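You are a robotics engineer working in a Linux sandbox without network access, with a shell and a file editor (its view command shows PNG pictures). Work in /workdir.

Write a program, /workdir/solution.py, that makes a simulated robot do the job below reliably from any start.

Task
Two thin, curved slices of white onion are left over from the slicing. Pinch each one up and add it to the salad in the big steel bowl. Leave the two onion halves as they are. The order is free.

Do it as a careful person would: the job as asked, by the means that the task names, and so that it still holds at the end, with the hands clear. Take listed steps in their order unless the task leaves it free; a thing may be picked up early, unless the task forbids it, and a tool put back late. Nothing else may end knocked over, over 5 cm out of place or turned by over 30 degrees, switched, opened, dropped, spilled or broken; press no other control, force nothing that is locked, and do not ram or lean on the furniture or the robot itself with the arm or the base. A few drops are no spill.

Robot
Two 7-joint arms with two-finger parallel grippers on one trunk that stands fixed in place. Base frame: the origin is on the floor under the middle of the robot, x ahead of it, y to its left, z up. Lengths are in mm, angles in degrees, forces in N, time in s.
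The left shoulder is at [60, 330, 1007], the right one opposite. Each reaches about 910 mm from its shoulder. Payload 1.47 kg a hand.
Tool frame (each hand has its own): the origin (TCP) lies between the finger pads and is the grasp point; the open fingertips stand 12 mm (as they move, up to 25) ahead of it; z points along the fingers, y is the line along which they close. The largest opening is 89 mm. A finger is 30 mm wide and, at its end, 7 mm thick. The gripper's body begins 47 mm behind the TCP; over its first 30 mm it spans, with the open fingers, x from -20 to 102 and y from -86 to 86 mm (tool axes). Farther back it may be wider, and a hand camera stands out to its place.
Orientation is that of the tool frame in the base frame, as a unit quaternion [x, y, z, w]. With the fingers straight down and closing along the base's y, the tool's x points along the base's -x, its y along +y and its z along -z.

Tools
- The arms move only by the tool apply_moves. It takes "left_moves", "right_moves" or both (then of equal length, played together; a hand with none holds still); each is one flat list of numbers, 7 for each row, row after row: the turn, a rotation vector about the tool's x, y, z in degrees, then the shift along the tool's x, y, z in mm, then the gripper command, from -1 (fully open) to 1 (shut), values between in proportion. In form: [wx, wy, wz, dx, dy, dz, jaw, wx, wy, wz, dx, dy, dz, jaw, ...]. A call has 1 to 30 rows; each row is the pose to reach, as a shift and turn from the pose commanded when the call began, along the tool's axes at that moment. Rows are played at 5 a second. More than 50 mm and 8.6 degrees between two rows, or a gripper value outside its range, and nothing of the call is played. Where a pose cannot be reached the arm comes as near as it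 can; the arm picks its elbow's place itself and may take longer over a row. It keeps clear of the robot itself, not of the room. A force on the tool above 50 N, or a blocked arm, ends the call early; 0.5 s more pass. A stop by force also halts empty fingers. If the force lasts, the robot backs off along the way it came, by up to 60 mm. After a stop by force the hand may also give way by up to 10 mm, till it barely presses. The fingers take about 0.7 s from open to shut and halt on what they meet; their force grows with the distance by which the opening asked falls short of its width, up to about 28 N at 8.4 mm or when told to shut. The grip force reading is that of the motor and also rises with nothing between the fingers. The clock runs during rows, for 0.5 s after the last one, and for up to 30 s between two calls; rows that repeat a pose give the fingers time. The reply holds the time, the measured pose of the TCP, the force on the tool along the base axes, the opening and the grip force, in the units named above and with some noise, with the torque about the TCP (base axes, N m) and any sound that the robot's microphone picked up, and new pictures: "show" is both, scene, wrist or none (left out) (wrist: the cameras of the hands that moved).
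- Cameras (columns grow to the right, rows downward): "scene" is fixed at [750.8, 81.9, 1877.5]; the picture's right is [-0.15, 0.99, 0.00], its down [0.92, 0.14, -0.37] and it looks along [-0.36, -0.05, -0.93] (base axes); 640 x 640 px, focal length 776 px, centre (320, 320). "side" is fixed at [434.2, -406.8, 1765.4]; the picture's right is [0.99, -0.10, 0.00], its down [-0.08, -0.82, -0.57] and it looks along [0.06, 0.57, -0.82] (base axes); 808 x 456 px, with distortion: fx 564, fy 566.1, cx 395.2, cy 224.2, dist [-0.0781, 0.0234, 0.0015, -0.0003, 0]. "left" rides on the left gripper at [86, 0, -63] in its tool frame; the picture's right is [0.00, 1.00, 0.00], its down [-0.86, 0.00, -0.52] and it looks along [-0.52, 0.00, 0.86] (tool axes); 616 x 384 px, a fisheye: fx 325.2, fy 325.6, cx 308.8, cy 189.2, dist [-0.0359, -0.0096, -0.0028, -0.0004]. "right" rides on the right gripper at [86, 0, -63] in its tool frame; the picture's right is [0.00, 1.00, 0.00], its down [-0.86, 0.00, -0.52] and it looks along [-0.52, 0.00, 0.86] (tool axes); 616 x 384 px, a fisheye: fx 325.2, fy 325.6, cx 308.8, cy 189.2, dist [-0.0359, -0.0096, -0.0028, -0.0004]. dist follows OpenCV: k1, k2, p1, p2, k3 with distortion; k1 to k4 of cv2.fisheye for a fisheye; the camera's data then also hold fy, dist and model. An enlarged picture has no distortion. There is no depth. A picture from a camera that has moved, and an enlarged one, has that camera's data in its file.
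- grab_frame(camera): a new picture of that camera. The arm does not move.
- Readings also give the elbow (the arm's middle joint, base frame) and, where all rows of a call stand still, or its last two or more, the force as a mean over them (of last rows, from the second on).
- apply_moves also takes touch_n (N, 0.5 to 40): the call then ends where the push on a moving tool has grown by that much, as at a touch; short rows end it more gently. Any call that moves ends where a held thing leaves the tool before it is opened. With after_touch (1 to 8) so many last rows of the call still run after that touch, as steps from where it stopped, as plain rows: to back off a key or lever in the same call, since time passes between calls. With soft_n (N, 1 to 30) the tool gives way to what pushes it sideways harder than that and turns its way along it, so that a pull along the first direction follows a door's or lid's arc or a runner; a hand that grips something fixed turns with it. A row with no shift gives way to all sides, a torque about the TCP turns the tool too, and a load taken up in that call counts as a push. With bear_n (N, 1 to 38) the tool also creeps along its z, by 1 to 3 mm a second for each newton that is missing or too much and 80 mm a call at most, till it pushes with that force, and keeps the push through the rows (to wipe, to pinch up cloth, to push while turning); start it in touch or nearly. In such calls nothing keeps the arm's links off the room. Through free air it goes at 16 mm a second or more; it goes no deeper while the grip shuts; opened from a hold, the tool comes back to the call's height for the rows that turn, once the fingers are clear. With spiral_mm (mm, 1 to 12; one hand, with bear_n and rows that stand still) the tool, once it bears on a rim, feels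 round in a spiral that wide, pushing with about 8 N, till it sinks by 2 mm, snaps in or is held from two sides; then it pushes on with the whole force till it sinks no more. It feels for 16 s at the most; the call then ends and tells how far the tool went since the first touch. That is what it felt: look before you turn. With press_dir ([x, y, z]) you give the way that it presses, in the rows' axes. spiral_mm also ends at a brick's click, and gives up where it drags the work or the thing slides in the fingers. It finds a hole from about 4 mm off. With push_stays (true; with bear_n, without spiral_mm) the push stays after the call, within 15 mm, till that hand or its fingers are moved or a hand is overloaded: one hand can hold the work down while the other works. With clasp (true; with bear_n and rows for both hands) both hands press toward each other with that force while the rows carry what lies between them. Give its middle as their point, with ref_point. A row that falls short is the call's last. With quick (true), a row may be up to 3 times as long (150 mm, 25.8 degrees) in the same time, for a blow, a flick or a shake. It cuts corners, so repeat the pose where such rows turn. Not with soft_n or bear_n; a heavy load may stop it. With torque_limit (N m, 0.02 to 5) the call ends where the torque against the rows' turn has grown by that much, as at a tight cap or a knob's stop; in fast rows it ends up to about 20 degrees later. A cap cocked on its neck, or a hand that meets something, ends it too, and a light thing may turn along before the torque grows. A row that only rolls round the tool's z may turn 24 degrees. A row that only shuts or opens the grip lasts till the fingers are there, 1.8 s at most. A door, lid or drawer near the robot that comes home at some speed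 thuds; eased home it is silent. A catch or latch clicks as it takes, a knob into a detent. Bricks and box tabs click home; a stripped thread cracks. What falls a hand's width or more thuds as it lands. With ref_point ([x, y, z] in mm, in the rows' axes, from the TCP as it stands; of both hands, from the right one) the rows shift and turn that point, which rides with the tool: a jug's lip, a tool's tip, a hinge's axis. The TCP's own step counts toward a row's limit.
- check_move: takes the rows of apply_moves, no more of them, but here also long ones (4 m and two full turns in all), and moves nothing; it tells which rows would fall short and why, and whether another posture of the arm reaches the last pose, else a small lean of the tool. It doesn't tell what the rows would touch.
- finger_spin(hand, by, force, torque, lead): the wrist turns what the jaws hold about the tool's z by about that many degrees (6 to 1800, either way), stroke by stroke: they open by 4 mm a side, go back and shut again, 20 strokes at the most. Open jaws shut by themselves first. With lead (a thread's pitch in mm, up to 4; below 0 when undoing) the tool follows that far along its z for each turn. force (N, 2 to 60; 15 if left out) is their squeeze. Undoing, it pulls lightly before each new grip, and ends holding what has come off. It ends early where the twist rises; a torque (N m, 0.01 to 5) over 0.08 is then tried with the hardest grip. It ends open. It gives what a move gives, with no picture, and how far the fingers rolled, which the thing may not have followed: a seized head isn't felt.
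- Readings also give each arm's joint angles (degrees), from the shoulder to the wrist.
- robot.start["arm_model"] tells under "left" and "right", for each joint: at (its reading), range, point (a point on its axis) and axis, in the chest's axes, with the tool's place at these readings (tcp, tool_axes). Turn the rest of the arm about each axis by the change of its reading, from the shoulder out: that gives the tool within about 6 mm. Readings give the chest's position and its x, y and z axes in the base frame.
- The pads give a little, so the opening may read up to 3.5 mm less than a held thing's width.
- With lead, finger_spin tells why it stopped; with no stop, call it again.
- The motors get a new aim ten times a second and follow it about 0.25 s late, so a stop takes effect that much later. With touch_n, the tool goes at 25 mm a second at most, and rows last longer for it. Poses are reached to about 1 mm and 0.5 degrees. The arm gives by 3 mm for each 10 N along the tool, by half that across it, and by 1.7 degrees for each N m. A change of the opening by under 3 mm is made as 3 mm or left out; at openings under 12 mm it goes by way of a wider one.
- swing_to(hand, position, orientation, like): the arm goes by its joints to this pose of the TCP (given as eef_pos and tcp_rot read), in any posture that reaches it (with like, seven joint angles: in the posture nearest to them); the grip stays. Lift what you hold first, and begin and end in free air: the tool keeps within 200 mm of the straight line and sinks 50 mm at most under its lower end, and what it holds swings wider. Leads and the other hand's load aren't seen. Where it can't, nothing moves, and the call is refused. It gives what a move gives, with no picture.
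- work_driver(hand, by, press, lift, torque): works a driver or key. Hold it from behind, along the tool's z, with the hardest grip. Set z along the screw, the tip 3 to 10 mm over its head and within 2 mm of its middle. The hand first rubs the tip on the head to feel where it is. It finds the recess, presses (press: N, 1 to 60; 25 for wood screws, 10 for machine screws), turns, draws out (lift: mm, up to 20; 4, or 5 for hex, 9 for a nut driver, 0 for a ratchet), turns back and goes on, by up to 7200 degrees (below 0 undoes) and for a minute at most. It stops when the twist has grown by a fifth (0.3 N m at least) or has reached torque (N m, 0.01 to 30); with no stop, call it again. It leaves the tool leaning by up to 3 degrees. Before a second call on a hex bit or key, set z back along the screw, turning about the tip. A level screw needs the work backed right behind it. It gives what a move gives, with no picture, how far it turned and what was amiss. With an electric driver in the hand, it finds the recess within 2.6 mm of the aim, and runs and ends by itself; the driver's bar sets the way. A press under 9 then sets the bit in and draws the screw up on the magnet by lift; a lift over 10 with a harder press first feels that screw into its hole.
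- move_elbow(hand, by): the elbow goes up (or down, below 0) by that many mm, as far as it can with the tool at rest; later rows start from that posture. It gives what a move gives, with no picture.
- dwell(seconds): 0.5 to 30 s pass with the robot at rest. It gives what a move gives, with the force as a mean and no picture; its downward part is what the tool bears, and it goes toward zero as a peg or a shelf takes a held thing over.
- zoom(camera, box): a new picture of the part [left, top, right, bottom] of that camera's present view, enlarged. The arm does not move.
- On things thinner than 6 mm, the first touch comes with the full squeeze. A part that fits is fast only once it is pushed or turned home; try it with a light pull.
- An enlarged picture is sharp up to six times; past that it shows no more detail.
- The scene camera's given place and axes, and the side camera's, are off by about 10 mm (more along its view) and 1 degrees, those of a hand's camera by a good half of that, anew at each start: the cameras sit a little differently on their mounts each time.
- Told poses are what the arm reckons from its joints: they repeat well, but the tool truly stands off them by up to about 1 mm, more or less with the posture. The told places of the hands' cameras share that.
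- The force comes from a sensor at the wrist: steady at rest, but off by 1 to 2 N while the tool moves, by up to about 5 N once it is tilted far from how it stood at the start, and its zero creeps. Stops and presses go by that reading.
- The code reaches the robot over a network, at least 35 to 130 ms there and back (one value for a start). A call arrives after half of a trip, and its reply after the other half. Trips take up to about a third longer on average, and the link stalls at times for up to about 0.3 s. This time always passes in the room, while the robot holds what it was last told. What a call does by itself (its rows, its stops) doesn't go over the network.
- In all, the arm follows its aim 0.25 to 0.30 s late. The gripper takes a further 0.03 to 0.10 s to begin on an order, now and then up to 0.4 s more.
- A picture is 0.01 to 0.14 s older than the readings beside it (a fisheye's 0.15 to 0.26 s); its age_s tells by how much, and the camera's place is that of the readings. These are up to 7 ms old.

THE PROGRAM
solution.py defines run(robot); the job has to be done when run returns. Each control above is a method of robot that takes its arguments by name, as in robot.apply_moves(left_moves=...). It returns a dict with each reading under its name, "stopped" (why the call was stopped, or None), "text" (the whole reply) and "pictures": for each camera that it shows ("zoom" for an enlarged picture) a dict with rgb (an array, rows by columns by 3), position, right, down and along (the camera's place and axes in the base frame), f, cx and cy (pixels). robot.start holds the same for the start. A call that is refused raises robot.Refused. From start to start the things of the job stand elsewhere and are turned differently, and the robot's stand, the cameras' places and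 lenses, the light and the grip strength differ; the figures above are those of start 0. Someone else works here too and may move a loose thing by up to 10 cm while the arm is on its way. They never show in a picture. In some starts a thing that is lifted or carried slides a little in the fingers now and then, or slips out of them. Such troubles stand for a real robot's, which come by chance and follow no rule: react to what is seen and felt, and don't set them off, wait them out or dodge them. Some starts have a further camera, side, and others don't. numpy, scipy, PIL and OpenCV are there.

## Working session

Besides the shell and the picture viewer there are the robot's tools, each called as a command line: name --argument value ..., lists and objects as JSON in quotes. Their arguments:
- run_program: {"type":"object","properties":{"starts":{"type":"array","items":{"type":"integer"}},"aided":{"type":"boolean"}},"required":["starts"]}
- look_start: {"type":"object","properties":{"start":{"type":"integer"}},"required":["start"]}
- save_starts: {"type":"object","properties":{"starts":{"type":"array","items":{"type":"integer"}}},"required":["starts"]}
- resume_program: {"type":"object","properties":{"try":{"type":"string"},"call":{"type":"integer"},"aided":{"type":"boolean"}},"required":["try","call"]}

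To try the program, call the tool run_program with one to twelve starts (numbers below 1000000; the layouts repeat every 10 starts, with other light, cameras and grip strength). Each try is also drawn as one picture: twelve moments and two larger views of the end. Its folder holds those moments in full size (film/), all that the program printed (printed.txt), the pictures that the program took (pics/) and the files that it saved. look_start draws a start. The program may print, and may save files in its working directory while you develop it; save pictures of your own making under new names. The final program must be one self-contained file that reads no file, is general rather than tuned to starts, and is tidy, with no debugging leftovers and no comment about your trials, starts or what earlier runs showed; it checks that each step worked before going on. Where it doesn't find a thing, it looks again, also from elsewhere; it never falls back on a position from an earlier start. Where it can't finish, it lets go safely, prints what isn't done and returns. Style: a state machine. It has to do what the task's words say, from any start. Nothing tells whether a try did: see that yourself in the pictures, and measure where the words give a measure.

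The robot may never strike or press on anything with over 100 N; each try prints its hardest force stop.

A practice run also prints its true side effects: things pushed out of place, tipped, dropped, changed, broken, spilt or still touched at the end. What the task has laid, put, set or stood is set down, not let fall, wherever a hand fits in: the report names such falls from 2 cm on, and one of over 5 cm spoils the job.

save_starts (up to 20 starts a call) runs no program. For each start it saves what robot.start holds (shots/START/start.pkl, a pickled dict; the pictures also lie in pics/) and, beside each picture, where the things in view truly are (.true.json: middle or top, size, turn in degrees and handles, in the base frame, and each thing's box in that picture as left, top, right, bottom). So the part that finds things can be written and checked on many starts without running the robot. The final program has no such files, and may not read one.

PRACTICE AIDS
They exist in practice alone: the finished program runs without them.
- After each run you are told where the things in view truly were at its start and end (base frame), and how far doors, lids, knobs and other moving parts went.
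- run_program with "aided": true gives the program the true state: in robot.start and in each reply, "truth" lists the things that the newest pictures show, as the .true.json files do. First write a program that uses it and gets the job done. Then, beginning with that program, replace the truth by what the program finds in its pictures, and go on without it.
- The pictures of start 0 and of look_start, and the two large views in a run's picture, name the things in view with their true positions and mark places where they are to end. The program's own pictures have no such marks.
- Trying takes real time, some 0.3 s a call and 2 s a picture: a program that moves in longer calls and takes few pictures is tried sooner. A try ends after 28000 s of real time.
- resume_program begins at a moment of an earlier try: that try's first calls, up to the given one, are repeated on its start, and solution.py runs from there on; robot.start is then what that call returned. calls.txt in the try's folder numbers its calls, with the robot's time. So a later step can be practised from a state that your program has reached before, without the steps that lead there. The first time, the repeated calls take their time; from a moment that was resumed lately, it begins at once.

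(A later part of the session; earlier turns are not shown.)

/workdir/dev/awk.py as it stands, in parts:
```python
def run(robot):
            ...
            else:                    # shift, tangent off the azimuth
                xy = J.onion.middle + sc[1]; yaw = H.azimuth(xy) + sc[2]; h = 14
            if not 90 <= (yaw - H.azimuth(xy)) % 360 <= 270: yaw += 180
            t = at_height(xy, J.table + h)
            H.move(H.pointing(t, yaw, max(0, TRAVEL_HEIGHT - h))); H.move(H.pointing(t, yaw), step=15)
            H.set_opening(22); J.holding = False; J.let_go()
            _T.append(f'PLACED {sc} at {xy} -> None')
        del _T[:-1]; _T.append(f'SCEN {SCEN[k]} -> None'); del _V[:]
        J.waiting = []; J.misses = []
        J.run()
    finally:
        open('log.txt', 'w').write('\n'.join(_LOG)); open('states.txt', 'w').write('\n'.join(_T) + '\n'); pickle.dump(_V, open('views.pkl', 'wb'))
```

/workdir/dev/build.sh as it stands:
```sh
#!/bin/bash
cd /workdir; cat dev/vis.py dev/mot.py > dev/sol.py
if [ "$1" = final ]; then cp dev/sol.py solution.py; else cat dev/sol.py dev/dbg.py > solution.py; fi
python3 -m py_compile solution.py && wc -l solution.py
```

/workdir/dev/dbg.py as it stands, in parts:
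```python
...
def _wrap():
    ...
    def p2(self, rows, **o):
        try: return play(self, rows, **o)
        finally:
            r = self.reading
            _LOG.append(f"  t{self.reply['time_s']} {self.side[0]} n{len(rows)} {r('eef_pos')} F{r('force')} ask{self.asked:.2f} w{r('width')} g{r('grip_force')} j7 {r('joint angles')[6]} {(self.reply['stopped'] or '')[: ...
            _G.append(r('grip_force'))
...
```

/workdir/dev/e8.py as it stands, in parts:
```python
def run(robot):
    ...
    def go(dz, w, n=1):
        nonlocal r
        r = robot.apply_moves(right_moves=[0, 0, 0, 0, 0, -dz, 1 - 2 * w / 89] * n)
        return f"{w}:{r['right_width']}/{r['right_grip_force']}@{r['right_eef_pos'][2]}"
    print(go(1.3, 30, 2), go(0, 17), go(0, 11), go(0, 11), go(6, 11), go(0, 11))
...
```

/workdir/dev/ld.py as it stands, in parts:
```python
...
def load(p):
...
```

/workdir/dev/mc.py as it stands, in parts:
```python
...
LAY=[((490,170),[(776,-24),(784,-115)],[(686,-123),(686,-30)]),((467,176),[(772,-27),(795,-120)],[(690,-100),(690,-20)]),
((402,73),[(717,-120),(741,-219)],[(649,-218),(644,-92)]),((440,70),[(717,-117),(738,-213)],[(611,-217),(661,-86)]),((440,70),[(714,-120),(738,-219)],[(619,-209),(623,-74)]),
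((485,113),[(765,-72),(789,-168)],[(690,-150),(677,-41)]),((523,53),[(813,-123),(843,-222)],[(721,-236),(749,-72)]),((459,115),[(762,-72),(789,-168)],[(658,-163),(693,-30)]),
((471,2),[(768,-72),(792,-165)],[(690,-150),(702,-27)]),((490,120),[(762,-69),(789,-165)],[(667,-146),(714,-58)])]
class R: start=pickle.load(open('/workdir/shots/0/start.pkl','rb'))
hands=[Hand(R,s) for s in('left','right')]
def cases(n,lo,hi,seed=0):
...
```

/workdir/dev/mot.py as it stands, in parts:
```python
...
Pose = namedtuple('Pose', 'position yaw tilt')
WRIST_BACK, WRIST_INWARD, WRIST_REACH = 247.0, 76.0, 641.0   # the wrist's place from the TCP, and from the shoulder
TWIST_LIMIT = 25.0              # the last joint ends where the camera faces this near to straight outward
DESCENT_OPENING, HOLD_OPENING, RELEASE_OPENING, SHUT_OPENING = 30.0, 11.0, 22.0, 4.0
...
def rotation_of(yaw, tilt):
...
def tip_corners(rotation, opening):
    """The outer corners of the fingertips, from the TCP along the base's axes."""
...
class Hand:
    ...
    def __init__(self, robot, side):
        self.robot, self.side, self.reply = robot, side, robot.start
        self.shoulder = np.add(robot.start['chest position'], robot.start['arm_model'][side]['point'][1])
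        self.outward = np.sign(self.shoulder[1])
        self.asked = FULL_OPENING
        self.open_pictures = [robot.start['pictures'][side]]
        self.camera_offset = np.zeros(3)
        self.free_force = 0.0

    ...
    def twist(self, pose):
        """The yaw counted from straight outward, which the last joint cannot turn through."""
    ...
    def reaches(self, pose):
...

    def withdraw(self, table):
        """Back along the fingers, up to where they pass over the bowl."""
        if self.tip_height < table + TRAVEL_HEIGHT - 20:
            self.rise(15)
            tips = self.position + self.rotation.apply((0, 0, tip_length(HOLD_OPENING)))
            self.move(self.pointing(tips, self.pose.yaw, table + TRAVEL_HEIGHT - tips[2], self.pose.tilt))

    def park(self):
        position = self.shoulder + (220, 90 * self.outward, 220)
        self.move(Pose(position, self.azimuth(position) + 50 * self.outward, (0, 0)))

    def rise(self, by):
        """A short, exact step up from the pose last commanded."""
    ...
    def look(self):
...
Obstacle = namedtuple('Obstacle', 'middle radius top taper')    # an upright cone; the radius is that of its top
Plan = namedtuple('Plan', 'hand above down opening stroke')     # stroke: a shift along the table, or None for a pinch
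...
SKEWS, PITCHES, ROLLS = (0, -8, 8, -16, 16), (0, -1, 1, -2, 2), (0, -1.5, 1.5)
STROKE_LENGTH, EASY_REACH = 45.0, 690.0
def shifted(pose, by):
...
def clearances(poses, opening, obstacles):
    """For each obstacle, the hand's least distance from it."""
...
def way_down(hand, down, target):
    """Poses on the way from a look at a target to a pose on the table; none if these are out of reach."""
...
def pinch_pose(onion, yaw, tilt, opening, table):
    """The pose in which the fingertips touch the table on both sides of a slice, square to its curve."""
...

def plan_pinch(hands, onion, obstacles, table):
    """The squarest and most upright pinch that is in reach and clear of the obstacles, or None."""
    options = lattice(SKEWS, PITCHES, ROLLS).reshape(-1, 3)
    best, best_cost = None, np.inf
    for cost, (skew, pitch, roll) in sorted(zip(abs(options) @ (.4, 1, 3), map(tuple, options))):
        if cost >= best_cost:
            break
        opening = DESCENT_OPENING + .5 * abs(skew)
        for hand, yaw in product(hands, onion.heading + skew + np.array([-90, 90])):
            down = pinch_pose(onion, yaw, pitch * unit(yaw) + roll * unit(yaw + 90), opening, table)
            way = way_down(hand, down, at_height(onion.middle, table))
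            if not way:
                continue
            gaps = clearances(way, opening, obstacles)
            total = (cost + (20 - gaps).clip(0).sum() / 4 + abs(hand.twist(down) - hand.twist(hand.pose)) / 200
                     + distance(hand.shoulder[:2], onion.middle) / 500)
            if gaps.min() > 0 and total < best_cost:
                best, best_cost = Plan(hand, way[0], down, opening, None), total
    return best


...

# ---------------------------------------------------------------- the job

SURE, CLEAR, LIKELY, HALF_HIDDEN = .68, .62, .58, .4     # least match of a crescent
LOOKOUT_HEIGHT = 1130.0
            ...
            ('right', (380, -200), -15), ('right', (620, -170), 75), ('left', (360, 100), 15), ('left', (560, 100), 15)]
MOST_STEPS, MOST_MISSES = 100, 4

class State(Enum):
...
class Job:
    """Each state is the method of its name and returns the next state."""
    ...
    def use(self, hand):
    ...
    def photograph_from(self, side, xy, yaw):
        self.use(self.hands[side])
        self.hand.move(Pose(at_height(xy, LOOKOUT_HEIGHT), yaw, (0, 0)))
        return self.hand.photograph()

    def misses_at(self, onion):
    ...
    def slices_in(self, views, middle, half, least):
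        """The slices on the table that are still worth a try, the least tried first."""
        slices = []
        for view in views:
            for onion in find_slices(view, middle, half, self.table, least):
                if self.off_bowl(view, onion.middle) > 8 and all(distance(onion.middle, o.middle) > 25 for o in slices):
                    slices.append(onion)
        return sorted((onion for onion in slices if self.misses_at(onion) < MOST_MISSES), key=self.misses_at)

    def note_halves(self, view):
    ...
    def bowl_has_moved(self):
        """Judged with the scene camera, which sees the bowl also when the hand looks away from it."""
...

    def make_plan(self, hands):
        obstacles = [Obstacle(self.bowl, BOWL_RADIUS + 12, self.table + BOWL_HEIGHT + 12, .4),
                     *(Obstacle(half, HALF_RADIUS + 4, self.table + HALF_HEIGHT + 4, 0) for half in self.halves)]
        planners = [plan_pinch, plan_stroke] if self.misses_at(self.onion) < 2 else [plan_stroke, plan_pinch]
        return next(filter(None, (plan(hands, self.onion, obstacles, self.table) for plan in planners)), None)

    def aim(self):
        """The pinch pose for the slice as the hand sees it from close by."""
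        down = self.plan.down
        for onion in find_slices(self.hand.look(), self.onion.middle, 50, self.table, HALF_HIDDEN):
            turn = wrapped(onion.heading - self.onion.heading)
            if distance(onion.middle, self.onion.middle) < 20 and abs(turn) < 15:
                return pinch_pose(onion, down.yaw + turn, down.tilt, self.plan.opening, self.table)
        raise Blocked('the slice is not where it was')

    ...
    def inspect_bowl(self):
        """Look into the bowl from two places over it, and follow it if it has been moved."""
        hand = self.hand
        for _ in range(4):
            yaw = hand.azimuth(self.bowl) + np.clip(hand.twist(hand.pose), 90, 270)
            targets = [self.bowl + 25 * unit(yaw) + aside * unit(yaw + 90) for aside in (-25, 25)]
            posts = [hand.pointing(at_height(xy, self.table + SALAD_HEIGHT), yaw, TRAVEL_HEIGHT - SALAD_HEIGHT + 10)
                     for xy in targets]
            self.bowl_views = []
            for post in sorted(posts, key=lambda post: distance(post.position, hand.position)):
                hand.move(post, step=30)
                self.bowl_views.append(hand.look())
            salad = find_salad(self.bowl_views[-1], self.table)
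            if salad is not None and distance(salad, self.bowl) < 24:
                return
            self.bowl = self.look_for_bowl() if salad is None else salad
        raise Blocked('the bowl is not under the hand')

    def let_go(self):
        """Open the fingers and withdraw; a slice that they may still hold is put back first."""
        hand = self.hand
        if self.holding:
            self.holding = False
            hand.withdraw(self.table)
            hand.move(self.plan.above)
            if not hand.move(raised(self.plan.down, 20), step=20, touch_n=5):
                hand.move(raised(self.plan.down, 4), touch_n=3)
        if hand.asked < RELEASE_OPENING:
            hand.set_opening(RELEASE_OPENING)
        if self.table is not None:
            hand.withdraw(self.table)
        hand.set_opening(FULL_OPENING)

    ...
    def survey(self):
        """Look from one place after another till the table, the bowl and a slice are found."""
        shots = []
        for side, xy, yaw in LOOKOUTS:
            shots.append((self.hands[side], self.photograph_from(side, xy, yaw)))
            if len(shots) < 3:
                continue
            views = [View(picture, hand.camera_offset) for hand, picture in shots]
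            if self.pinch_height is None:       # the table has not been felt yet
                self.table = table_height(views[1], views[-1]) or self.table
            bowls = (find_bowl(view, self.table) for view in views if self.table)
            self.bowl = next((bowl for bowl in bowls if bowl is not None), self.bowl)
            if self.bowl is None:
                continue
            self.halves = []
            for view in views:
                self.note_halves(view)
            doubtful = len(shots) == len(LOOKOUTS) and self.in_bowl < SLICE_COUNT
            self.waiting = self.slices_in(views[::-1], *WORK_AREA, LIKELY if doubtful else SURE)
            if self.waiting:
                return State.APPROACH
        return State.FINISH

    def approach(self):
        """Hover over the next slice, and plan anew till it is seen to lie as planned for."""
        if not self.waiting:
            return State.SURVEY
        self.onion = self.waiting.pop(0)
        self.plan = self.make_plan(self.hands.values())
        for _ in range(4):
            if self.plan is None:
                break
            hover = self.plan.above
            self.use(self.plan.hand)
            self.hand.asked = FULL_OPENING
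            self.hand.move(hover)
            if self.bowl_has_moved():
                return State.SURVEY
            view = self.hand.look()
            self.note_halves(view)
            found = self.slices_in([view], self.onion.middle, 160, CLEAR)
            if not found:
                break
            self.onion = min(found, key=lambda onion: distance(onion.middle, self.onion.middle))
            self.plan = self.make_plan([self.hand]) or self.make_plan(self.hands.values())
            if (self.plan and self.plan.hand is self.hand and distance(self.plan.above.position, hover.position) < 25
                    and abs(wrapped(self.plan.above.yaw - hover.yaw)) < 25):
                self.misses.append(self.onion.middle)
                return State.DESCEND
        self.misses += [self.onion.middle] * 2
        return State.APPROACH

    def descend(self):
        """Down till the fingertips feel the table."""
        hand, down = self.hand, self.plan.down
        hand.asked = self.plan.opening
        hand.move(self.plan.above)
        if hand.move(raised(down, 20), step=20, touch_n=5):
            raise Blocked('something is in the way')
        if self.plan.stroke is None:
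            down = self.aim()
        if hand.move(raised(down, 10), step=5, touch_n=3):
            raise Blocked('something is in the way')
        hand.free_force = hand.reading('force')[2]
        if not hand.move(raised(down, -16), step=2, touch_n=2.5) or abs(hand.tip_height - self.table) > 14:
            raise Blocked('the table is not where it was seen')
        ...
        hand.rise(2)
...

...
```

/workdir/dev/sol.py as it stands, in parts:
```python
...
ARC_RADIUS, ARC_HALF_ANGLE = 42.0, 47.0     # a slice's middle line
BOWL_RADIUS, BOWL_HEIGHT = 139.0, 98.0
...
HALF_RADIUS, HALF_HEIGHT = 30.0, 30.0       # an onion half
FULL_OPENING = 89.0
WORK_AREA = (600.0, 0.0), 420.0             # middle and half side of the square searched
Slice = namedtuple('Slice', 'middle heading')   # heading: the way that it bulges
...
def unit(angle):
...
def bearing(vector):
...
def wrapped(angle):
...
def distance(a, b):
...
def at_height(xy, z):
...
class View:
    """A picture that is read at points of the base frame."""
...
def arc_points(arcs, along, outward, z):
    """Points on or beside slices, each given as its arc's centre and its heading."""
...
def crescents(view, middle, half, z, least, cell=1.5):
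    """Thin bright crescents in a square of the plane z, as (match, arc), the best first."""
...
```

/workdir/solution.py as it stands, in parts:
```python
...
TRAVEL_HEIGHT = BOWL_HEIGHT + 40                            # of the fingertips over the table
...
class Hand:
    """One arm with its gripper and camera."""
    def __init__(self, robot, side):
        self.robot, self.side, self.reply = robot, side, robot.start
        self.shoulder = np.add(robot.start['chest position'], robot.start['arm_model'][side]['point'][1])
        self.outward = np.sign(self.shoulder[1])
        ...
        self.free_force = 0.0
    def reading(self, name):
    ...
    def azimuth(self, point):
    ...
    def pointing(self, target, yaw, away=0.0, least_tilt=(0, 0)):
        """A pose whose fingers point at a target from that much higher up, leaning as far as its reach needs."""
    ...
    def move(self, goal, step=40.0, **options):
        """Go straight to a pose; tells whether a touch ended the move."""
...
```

```bash
cd /workdir/dev; python3 - <<'E'
import pickle,cv2,numpy as np
from sol import *
ims=[]
for s,mid in((6,(740,-63)),(1,(642,1)),(3,(654,-65))):
    V=[v for v in pickle.load(open(f'../runs/029_start{s}/views.pkl','rb')) if v['state']=='approach']
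    for i,v in enumerate(V[:6]):
        view=View(v['pic'],v['off'])
        c=[(round(float(m),2),(a[:2]+42*unit(a[2])).round().tolist()) for m,a in crescents(view,np.array(mid),160,885,.4)[:3]]
        print(s,i,v['t'],v['side'],v['p'],c)
        if (s,i) in((6,1),(6,2),(1,3),(1,4)): ims.append(np.asarray(v['pic']['rgb'])[...,::-1])
cv2.imwrite('../v/hov.png',np.vstack([np.hstack(ims[:2]),np.hstack(ims[2:4])]))
E
```

```text
6 0 22.2 right [ 714.9 -228.  1041.2] [(0.88, [742.0, -64.0]), (0.4, [710.0, -218.0])]
6 1 97.0 right [ 732.6  -76.3 1043.6] [(0.86, [746.0, -62.0]), (0.41, [834.0, 94.0])]
6 2 104.2 right [ 727.5  -88.5 1043. ] [(0.89, [742.0, -61.0])]
6 3 111.4 right [ 722.1  -87.4 1042.4] [(0.86, [746.0, -64.0])]
6 4 118.7 right [ 727.9  -90.  1041.9] [(0.89, [742.0, -61.0])]
6 5 135.2 right [ 731.8  -75.8 1042. ] [(0.86, [748.0, -62.0])]
1 0 74.0 right [ 674.3  -98.5 1044.6] [(0.82, [682.0, -93.0]), (0.77, [605.0, 44.0])]
1 1 138.4 right [ 623.9   11.2 1043.6] [(0.78, [604.0, 48.0])]
1 2 184.4 left [ 634.6    4.8 1042.7] []
1 3 204.5 left [ 656.    18.1 1043.4] []
3 0 92.5 right [ 666.9 -135.2 1044.5] [(0.86, [666.0, -116.0]), (0.52, [623.0, -214.0])]Traceback (most recent call last):
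  File "<stdin>", line 11, in <module>
    return _nx.concatenate(arrs, 0, dtype=dtype, casting=casting)
           ~~~~~~~~~~~~~~~^^^^^^^^^^^^^^^^^^^^^^^^^^^^^^^^^^^^^^^
ValueError: all the input array dimensions except for the concatenation axis must match exactly, but along dimension 1, the array at index 0 has size 1232 and the array at index 1 has size 616
```

View /workdir/v/hov.png

```text
The path /workdir/v/hov.png does not exist. Please provide a valid path.
```

```bash
cd /workdir/dev; python3 - <<'E'
import pickle,cv2,numpy as np
from sol import *
V=[v for v in pickle.load(open(f'../runs/029_start1/views.pkl','rb')) if v['state']=='approach']
ims=[np.asarray(v['pic']['rgb'])[...,::-1] for v in V[2:4]]
print([v['off'] for v in V])
import glob
f=sorted(glob.glob('../runs/029_start3/film/*')); print(f)
a=[cv2.resize(cv2.imread(x),(616,384)) for x in (f[5],f[8])]
cv2.imwrite('../v/hov.png',np.vstack([np.hstack(ims),np.hstack(a)]))
E
```

```text
[array([-1.83333333, -2.61111111, -3.83333333]), array([-1.83333333, -2.61111111, -3.83333333]), array([ 2.66666667, -0.94444444,  4.05555556]), array([ 3.22222222, -1.38888889,  4.38888889])]
['../runs/029_start3/film/00_0s.png', '../runs/029_start3/film/01_22s.png', '../runs/029_start3/film/02_43s.png', '../runs/029_start3/film/03_71s.png', '../runs/029_start3/film/04_93s.png', '../runs/029_start3/film/05_126s.png', '../runs/029_start3/film/06_159s.png', '../runs/029_start3/film/07_201s.png', '../runs/029_start3/film/08_252s.png', '../runs/029_start3/film/09_334s.png', '../runs/029_start3/film/10_419s.png', '../runs/029_start3/film/11_492s.png']
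```

View /workdir/v/hov.png

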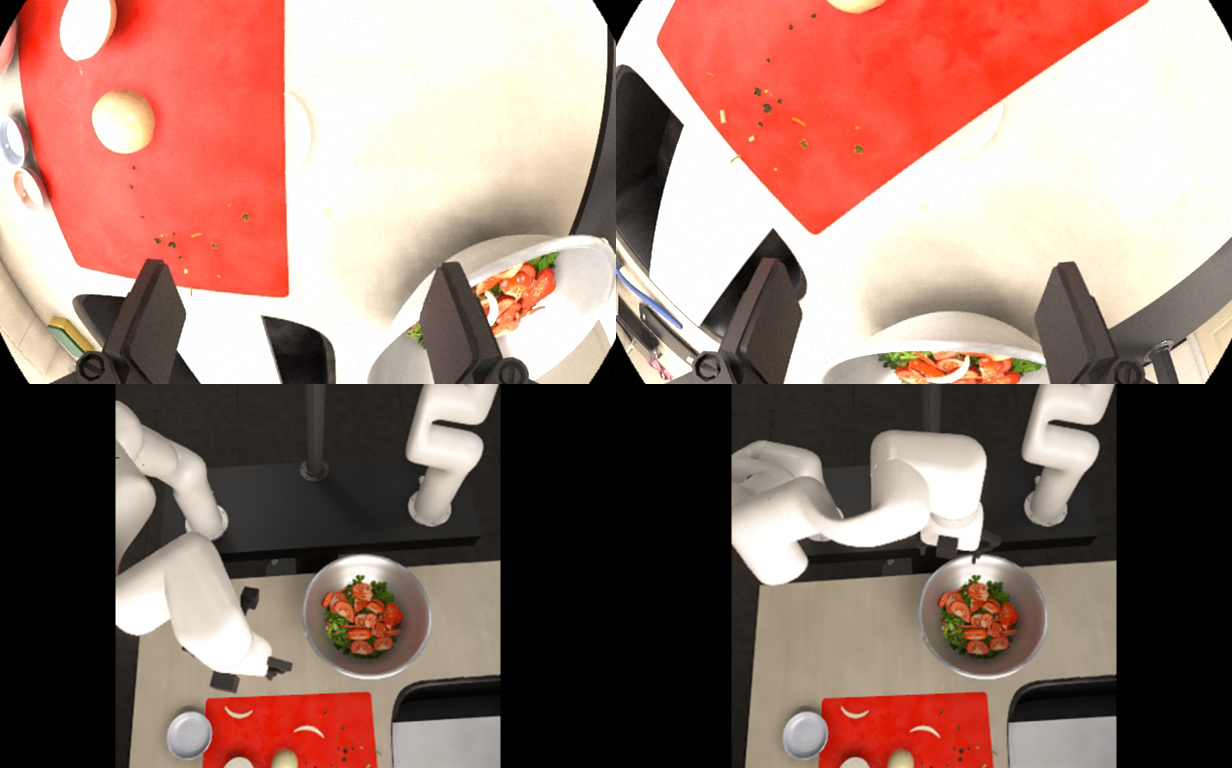

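```bash
cd /workdir; awk '$2>=113 && $2<=132' runs/029_start3/calls.txt | tr '\n' ';'; cat > dev/e14.py <<'E'

def run(robot):
    import pickle
    s0 = robot.start
    print(s0['right_joint angles'], s0['right_elbow'], s0['right_eef_pos'])
    robot.start = {**s0, 'arm_model': s0.get('arm_model') or MODEL, 'pictures': {'left': None, 'right': None}}
    H = Hand(robot, 'right')
    goal = H.pointing(np.array([654.2, -65.3, 882]), 231 + H.azimuth((654, -65)), TRAVEL_HEIGHT)
    try: H.move(goal)
    except Blocked as b: print(b, H.reply['text'][:900])
    r = robot.swing_to(hand='right', position=[286.9, -142.5, 1291.6], orientation=[0, 1, 0, 0], like=[44.3, -18.1, -3.0, 78.4, -1.1, 119.7, -139.2])
    H.reply = r; print(r['time_s'], r['right_joint angles'], r['stopped'])
    H.move(goal); print(H.reading('joint angles'), H.position)
E
python3 - <<'E'
import pickle
s=pickle.load(open('/workdir/shots/3/start.pkl','rb')) if __import__('os').path.exists('/workdir/shots/3/start.pkl') else pickle.load(open('/workdir/shots/0/start.pkl','rb'))
import numpy as np
m=s['arm_model']; print(m['right']['range'], s['right_joint angles'], s['right_eef_pos'], s['left_joint angles'], s['left_eef_pos'])
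open('/workdir/dev/e14.py','a').write('MODEL='+repr({k:{'point':np.array(m[k]['point']).tolist()} for k in m if k in('left','right')})+'\n')
E
dev/build.sh final; cat dev/e14.py >> solution.py
```

```text
88 113.9 s apply_moves;89 118.0 s apply_moves;90 122.2 s apply_moves;91 123.2 s apply_moves;92 123.3 s grab_frame;93 125.5 s apply_moves;94 125.6 s grab_frame;95 127.1 s apply_moves;96 127.2 s grab_frame;97 130.8 s apply_moves;98 131.7 s apply_moves;[[-175.0, 175.0], [-116.0, 118.0], [-175.0, 175.0], [-3.0, 181.0], [-175.0, 175.0], [-95.0, 178.0], [-175.0, 175.0]] [68.4, -31.9, -25.9, 103.2, -13.8, 105.5, -137.8] [337.4, -199.2, 1198.2] [43.4, -11.6, -7.6, 85.4, -1.6, 106.1, -144.5] [372.7, 119.6, 1226.9]
919 solution.py
```

resume_program --try "029_start3" --call 95 --aided true

```text
start 3: the program ran to its end; ended at 137 s after 3 calls; force stops 0; side effects: none; picture: runs/030_start3/film.png
truly, at the start (base frame, mm): slice of onion middle [611.0, -217.0, 883.0], turned 108.0 degrees; big steel salad bowl middle [440.0, 70.0, 929.0], turned -90.0 degrees; slice of onion middle [661.0, -86.0, 883.0], turned -95.0 degrees; slice of tomato middle [365.0, 74.0, 921.0], turned -80.0 degrees; slice of tomato middle [409.0, 98.0, 919.0], turned -89.0 degrees; slice of tomato middle [430.0, 134.0, 919.0], turned -88.0 degrees; slice of tomato middle [374.0, 75.0, 916.0], turned -90.0 degrees; strip of chilli middle [427.0, 119.0, 916.0], turned -74.0 degrees; slice of tomato middle [406.0, 107.0, 911.0], turned -89.0 degrees; slice of tomato middle [441.0, 86.0, 918.0], turned -89.0 degrees; strip of chilli middle [436.0, 108.0, 914.0], turned -92.0 degrees; slice of tomato middle [437.0, 142.0, 915.0], turned -88.0 degrees; strip of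 chilli middle [461.0, 124.0, 919.0], turned -81.0 degrees; pinch of chopped herbs middle [373.0, 106.0, 915.0], turned -91.0 degrees; slice of tomato middle [395.0, 69.0, 910.0], turned -90.0 degrees; strip of chilli middle [459.0, 90.0, 917.0], turned -79.0 degrees
truly, at the end (base frame, mm): slice of onion middle [611.0, -217.0, 883.0], turned 108.0 degrees; big steel salad bowl middle [440.0, 70.0, 929.0], turned -90.0 degrees; slice of onion middle [669.0, -70.0, 883.0], turned -77.0 degrees; scrap of coriander leaf middle [629.0, -31.0, 883.0], turned -90.0 degrees; scrap of coriander leaf middle [663.0, 2.0, 883.0], turned -90.0 degrees; scrap of coriander leaf middle [703.0, -10.0, 883.0], turned -90.0 degrees; half onion middle [726.0, -124.0, 895.0], turned -90.0 degrees; scrap of coriander leaf middle [708.0, 4.0, 884.0], turned -90.0 degrees; flake of onion skin middle [580.0, -27.0, 881.0], turned -90.0 degrees; red cutting mat middle [730.0, -114.0, 881.0], turned -92.0 degrees; scrap of coriander leaf middle [725.0, 1.0, 883.0], turned -90.0 degrees; scrap of coriander leaf middle [705.0, 20.0, 883.0], turned -90.0 degrees; bit of spring onion middle [704.0, 39.0, 882.0], turned -90.0 degrees; bit of spring onion middle [742.0, 47.0, 883.0], turned -90.0 degrees; bit of coriander stalk middle [714.0, 70.0, 882.0], turned -90.0 degrees; half onion middle [734.0, -215.0, 895.0], turned -90.0 degrees
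truly, parts that move: top drawer slides from 0 (shut) to 475 (open) mm: 0 at the start, 0 to 0 on the way, 0 at the end
[175.3, -36.3, -115.6, 55.4, -33.1, 104.5, -119.8] [255.0, -297.8, 1230.0] [559.3, -49.7, 1130.1]
the right hand fell short time_s: 129.3
left_eef_pos: [280.1, 420.1, 1227.0]
left_tcp_rot: [-0.588, 0.809, -0.001, -0.001]
left_force: [-0.3, -0.3, 0.1]
left_wrist_torque: [0.05, -0.04, 0.0]
left_width: 88.8
left_grip_force: 0.0
left_joint angles: [18.7, -39.8, -18.8, 103.3, -13.0, 114.4, -109.3]
left_elbow: [-76.0, 393.9, 1264.1]
right_eef_pos: [614.2, -60.0, 1081.0]
right_tcp_rot: [0.556, 0.831, 0.002, -0.002]
right_force: [0.4, -0.5, -0.1]
right_wrist_torque: [0.06, 0.05, 0.01]
right_width: 88.8
right_grip_force: 0.0
right_joint angles: [175.3, -56.5, -90.0, 47.6, -63.7, 111.7, -64.4]
right_elbow: [308.0, -297.9, 1169.0]
right hand out of reach, approached as far as the arm can: row 8 (row 8: joint 1 at its end (1 is at the shoulder); short by 4.0 mm and 3.0 degrees)
right joints allow a turn about the tool's z of: [240.0, -110.0]
chest position: [0.1, 0.0, 1007.1]
chest axes: [[1.0, 0.0, 0.0], [0.0, 1.0, 0.0]
132.7 [44.1, -18.0, -2.9, 78.5, -1.0, 119.6, -139.3] None
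[28.1, 44.5, -10.8, 39.8, 7.6, 96.2, -53.6] [ 654.9  -67.2 1046.2]
```

```bash
cd /workdir; n=$(grep -n '^DRAW' runs/029_start1/log.txt | head -1 | cut -d: -f1); sed -n "$n,$((n+3))p" runs/029_start1/log.txt | cut -c1-130; python3 - <<'E'
s=open('dev/mot.py').read()
def rep(a,b):
    global s
    assert s.count(a)==1,(a,s.count(a)); s=s.replace(a,b)
rep('''    def withdraw(self, table):''','''    def wound_up(self):
        """Whether the arm, which picks its elbow's place itself, has drifted toward the end of a rolling joint."""
        return np.abs(self.reading('joint angles')[0:5:2]).max() > ROLL_LIMIT

    def travel(self, goal, step=40.0):
        """A long move high up. If it winds the arm up, it is made anew from the arm's first posture."""
        try:
            self.move(goal, step)
        except Blocked:
            if not self.wound_up():
                raise
        if self.wound_up():
            self.rise(50)
            self.reply = self.robot.swing_to(hand=self.side, **self.first_posture)
            self.move(goal, step)

    def withdraw(self, table):''')
rep('''        self.asked = FULL_OPENING
        self.open_pictures''','''        self.first_posture = dict(position=self.reading('eef_pos'), orientation=self.reading('tcp_rot'),
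                                  like=self.reading('joint angles'))
        self.asked = FULL_OPENING
        self.open_pictures''')
rep('''TWIST_LIMIT = 25.0 ''','''ROLL_LIMIT = 140.0              # of joints 1, 3 and 5
TWIST_LIMIT = 25.0 ''')
rep("self.move(Pose(position, self.azimuth(position) + 50","self.travel(Pose(position, self.azimuth(position) + 50")
rep("self.hand.move(Pose(at_height(xy, LOOKOUT_HEIGHT), yaw, (0, 0)))","self.hand.travel(Pose(at_height(xy, LOOKOUT_HEIGHT), yaw, (0, 0)))")
rep("hand.move(post, step=30)","hand.travel(post, step=30)")
rep('''            hand.withdraw(self.table)
            hand.move(self.plan.above)''','''            hand.withdraw(self.table)
            hand.travel(self.plan.above)''')
rep('''        hand.asked = self.plan.opening
        hand.move(self.plan.above)''','''        hand.asked = self.plan.opening
        hand.travel(self.plan.above)''')

a=s.index('def plan_pinch'); b=s.index('# ---------------------------------------------------------------- the job')
s=s[:a]+'''def plan_pinch(hand, onion, obstacles, table):
    """The squarest and most upright pinch that is in reach and clear of the obstacles, or None."""
    best, best_cost = None, np.inf
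    for skew, pitch, roll, quarter in product(SKEWS, PITCHES, ROLLS, (-90, 90)):
        cost = .4 * abs(skew) + abs(pitch) + 3 * abs(roll)
        yaw, opening = onion.heading + quarter + skew, DESCENT_OPENING + .5 * abs(skew)
        down = pinch_pose(onion, yaw, pitch * unit(yaw) + roll * unit(yaw + 90), opening, table)
        way = cost < best_cost and way_down(hand, down, at_height(onion.middle, table))
        if way:
            gaps = clearances(way, opening, obstacles)
            cost += (20 - gaps).clip(0).sum() / 4 + abs(hand.twist(down) - hand.twist(hand.pose)) / 200
            if gaps.min() > 0 and cost < best_cost:
                best, best_cost = Plan(hand, way[0], down, opening, None), cost
    return best


def plan_stroke(hand, onion, obstacles, table):
    """A stroke of the shut fingertips that draws a slice to where there is more room to pinch it, or None."""
    arc = np.r_[onion.middle - ARC_RADIUS * unit(onion.heading), onion.heading]
    spine = arc_points(arc, np.linspace(-1, 1, 15), np.zeros(15), table)[0, :, :2]
    centre = spine.mean(0)

    def crowding(xy):
        room = [EASY_REACH - distance(hand.shoulder[:2], xy),
                *(distance(xy, middle) - 1.4 * radius - 18 for middle, radius, _, _ in obstacles)]
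        return np.subtract(20, room).clip(0).sum()

    gains = {heading: crowding(centre) - crowding(centre + STROKE_LENGTH * unit(heading)) for heading in range(0, 360, 15)}
    options = product((heading for heading in gains if gains[heading] >= 0), range(-90, 91, 30), range(6, 31, 8))
    for heading, slant, lean in sorted(options, key=lambda option: abs(option[1]) / 3 - gains[option[0]]):
        ahead, tilt = unit(heading), -lean * unit(heading + slant)
        rear = ((spine - centre) @ ahead)[abs((spine - centre) @ unit(heading + 90)) < 22].min()
        for yaw in heading + slant + np.array([90, -90, 0, 180]):
            corners = tip_corners(rotation_of(yaw, tilt), SHUT_OPENING)
            edge = corners[np.argsort(corners[:, 2])[:2]].mean(0)
            start = at_height(centre + (rear - 10 - ((corners - edge)[:, :2] @ ahead).max()) * ahead, table)
            down, stroke = Pose(start - edge, yaw, tilt), (STROKE_LENGTH + 12) * ahead
            way = way_down(hand, down, start)
            drawn = [shifted(down, stroke * share) for share in (.25, .5, .75, 1)]
            if way and hand.reaches(drawn[-1]) and clearances(way + drawn, SHUT_OPENING, obstacles).min() > 0:
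                return Plan(hand, way[0], down, SHUT_OPENING, stroke)
    return None


'''+s[b:]
a=s.index('    def make_plan'); b=s.index('    def aim(')
s=s[:a]+'''    def make_plan(self):
        """A pinch, or a stroke where none is possible or two have failed; best by the hand at work and with room to spare."""
        hands = sorted(self.hands.values(), key=lambda hand: hand is not self.hand)
        planners = [plan_pinch, plan_stroke] if self.misses_at(self.onion) < 2 else [plan_stroke, plan_pinch]
        for margin, planner, hand in product((12, 4), planners, hands):
            obstacles = [Obstacle(self.bowl, BOWL_RADIUS + margin, self.table + BOWL_HEIGHT + margin, .4),
                         *(Obstacle(half, HALF_RADIUS + margin / 3, self.table + HALF_HEIGHT + 4, 0) for half in self.halves)]
            plan = planner(hand, self.onion, obstacles, self.table)
            if plan:
                return plan
        return None

'''+s[b:]
a=s.index('    def approach('); b=s.index('    def descend(')
s=s[:a]+'''    def approach(self):
        """Hover over the next slice, and follow it if it has been moved."""
        if not self.waiting:
            return State.SURVEY
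        self.onion = self.waiting.pop(0)
        self.plan = self.make_plan()
        self.misses.append(self.onion.middle)
        for _ in range(4):
            if self.plan is None:
                break
            self.use(self.plan.hand)
            self.hand.asked = FULL_OPENING
            self.hand.travel(self.plan.above)
            if self.bowl_has_moved():
                return State.SURVEY
            view, expected = self.hand.look(), self.onion.middle
            self.note_halves(view)
            found = self.slices_in([view], expected, 160, CLEAR)
            if not found:
                break
            self.onion = min(found, key=lambda onion: distance(onion.middle, expected))
            self.plan = self.make_plan()
            if self.plan and self.plan.hand is self.hand and distance(self.onion.middle, expected) < 25:
                return State.DESCEND
        self.misses.append(self.onion.middle)
        return State.APPROACH

'''+s[b:]
open('dev/mot.py','w').write(s)
d=open('dev/dbg.py').read()
d=d.replace("""j7 {r('joint angles')[6]}""","""j {[int(a) for a in r('joint angles')]}""")
open('dev/dbg.py','w').write(d)
E
grep -n "misses" dev/mot.py
```

```text
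DRAW
  t151.3 r n2 [598.3, 67.4, 910.4] F[0.0, -0.6, -0.2] ask4.00 w3.1 g0.0 j7 74.9  
  t152.3 r n2 [598.4, 67.5, 909.1] F[0.0, -0.4, 0.1] ask4.00 w3.1 g0.0 j7 74.9  
  t153.3 r n2 [598.6, 67.6, 910.4] F[-0.2, -0.4, 0.0] ask4.00 w3.1 g0.0 j7 74.9  
328:        self.misses = []                    # places where a slice was tried in vain
360:    def misses_at(self, onion):
361:        return sum(distance(onion.middle, place) < 25 for place in self.misses)
375:        return sorted((onion for onion in slices if self.misses_at(onion) < MOST_MISSES), key=self.misses_at)
395:        planners = [plan_pinch, plan_stroke] if self.misses_at(self.onion) < 2 else [plan_stroke, plan_pinch]
502:        self.misses.append(self.onion.middle)
520:        self.misses.append(self.onion.middle)
581:        self.misses = [place for place in self.misses if distance(place, self.onion.middle) > 25]
```

```bash
cd /workdir; python3 - <<'E'
s=open('dev/mot.py').read()
def rep(a,b):
    global s
    assert s.count(a)==1,(a,s.count(a)); s=s.replace(a,b)
rep("self.misses = []                    # places where a slice was tried in vain","self.tries = []                     # places where a slice has been gone for")
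rep('''    def misses_at(self, onion):
        return sum(distance(onion.middle, place) < 25 for place in self.misses)''','''    def tries_at(self, onion):
        return sum(distance(onion.middle, place) < 25 for place in self.tries)''')
rep('''"""The slices on the table that are still worth a try, the least tried first."""''','''"""The slices that the views show on the table, each of them once."""''')
rep('''        return sorted((onion for onion in slices if self.misses_at(onion) < MOST_MISSES), key=self.misses_at)''','''        return slices''')
rep("if self.misses_at(self.onion) < 2 else","if self.tries_at(self.onion) <= 2 else")
rep('''        self.plan = self.make_plan()
        self.misses.append(self.onion.middle)
''','''        self.tries.append(self.onion.middle)
        self.plan = self.make_plan()
''')
rep('''        self.misses.append(self.onion.middle)
        return State.APPROACH''','''        self.tries.append(self.onion.middle)
        return State.APPROACH''')
rep("self.misses = [place for place in self.misses if","self.tries = [place for place in self.tries if")
rep('''            self.waiting = self.slices_in(views[::-1], *WORK_AREA, LIKELY if doubtful else SURE)
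''','''            seen = self.slices_in(views[::-1], *WORK_AREA, LIKELY if doubtful else SURE)
            self.waiting = sorted((onion for onion in seen if self.tries_at(onion) < MOST_TRIES), key=self.tries_at)
''')
rep("MOST_STEPS, MOST_MISSES = 100, 4","MOST_STEPS, MOST_TRIES = 100, 4")
open('dev/mot.py','w').write(s)
E
sed -i 's/J.misses = \[\]/J.tries = []/' dev/awk.py; dev/build.sh; cd dev; cat > mc2.py <<'E'
from mc import *
J=Job(R); J.hand=J.hands['right']; J.table=881
extra=[(Slice(np.array([658.,22]),300),np.array([490.,115]),[np.array([765.,-72]),np.array([789.,-168])]),(Slice(np.array([646.,-17]),355),np.array([468.,10]),[np.array([768.,-72]),np.array([792.,-165])]),(Slice(np.array([513.,-32]),270),np.array([494.,122]),[np.array([765.,-72])])]
ring=[]
g=np.random.default_rng(1)
for k in range(40):
    b,hs,ss=LAY[k%10]; a=bearing(np.subtract(ss[g.integers(2)],b))+g.uniform(-15,15)
    ring.append((Slice(b+g.uniform(160,220)*unit(a),g.uniform(0,360)),np.array(b,float),[np.array(x,float) for x in hs]))
for name,cs in(('extra',extra),('ring',ring),('near',cases(100,0,30)),('far',cases(150,50,100))):
    c=collections.Counter(); t=time.time(); sl=collections.Counter()
    for o,b,hs in cs:
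        o0=o; tr=[]; J.bowl=b; J.halves=hs
        for k in range(6):
            J.onion=o; s=J.make_plan()
            if not s: c['none']+=1; tr.append(None); break
            if s.stroke is None: c[k]+=1; sl['pinch '+s.hand.side]+=1; break
            h=bearing(s.stroke); lean=np.linalg.norm(s.down.tilt); slant=abs(wrapped(bearing(-s.down.tilt)-h))
            sl[round(slant)]+=1; tr.append((s.hand.side[0],round(h),round(slant),round(lean)))
            o=Slice(o.middle+42*unit(h), h if abs(wrapped(o.heading-h))<90 else h+180)
        else: c['loop']+=1
        if len(tr)>3 or None in tr or name=='extra': print('  ',o0.middle.round(),round(o0.heading),'bowl',distance(o0.middle,b).round(),'half',min(distance(o0.middle,x) for x in hs).round(),'sh',distance(o0.middle,hands[1].shoulder[:2]).round(),tr)
    print(name,dict(c),dict(sl),round(time.time()-t))
E
timeout 570 python3 mc2.py
```

```text
992 solution.pyTraceback (most recent call last):
  File "/workdir/dev/mc2.py", line 2, in <module>
    J=Job(R); J.hand=J.hands['right']; J.table=881
  File "/workdir/dev/sol.py", line 618, in __init__
    self.troubles = (Slipped, Blocked, robot.Refused)
                                       ^^^^^^^^^^^^^
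AttributeError: type object 'R' has no attribute 'Refused'
```

```bash
cd /workdir/dev; sed -i "s/^class R: /class R: Refused=KeyError; /" mc.py; timeout 570 python3 mc2.py
```

```text
   [658.  22.] 300 bowl 192.0 half 142.0 sh 694.0 [('r', -105, 30, 30)]
   [646. -17.] 355 bowl 180.0 half 134.0 sh 664.0 [None]
   [513. -32.] 270 bowl 155.0 half 255.0 sh 542.0 [('r', -165, 90, 30), ('r', -150, 60, 30), ('r', -105, 0, 30)]
extra {1: 1, 'none': 1, 3: 1} {30: 1, 'pinch right': 2, 90: 1, 60: 1, 0: 1} 5
   [659. -32.] 94 bowl 160.0 half 179.0 sh 669.0 [None]
ring {3: 2, 1: 17, 2: 11, 0: 9, 'none': 1} {90: 5, 0: 23, 'pinch right': 36, 30: 11, 'pinch left': 3, 60: 6} 24
near {1: 11, 0: 89} {0: 11, 'pinch right': 99, 'pinch left': 1} 2
   [809. -89.] 166 bowl 381.0 half 51.0 sh 786.0 [None]
   [750. -64.] 31 bowl 371.0 half 43.0 sh 739.0 [None]
   [823. -72.] 279 bowl 325.0 half 52.0 sh 806.0 [None]
far {0: 107, 1: 28, 'none': 3, 2: 9, 3: 3} {'pinch right': 135, 'pinch left': 12, 0: 51, 30: 3, 60: 1} 10
```

```bash
cd /workdir; dev/build.sh; cat dev/awk.py >> solution.py; cat >> solution.py <<'E'
SCEN={1:[('bowl',185,0,90)],3:[('half',0,58,170,90)],5:[('bowl',195,10,60)],6:[],7:[('shift',(75,60),90)],9:[('bowl',190,-25,90)],4:[('bowl',175,-10,20)]}
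E
```

```text
992 solution.py
```

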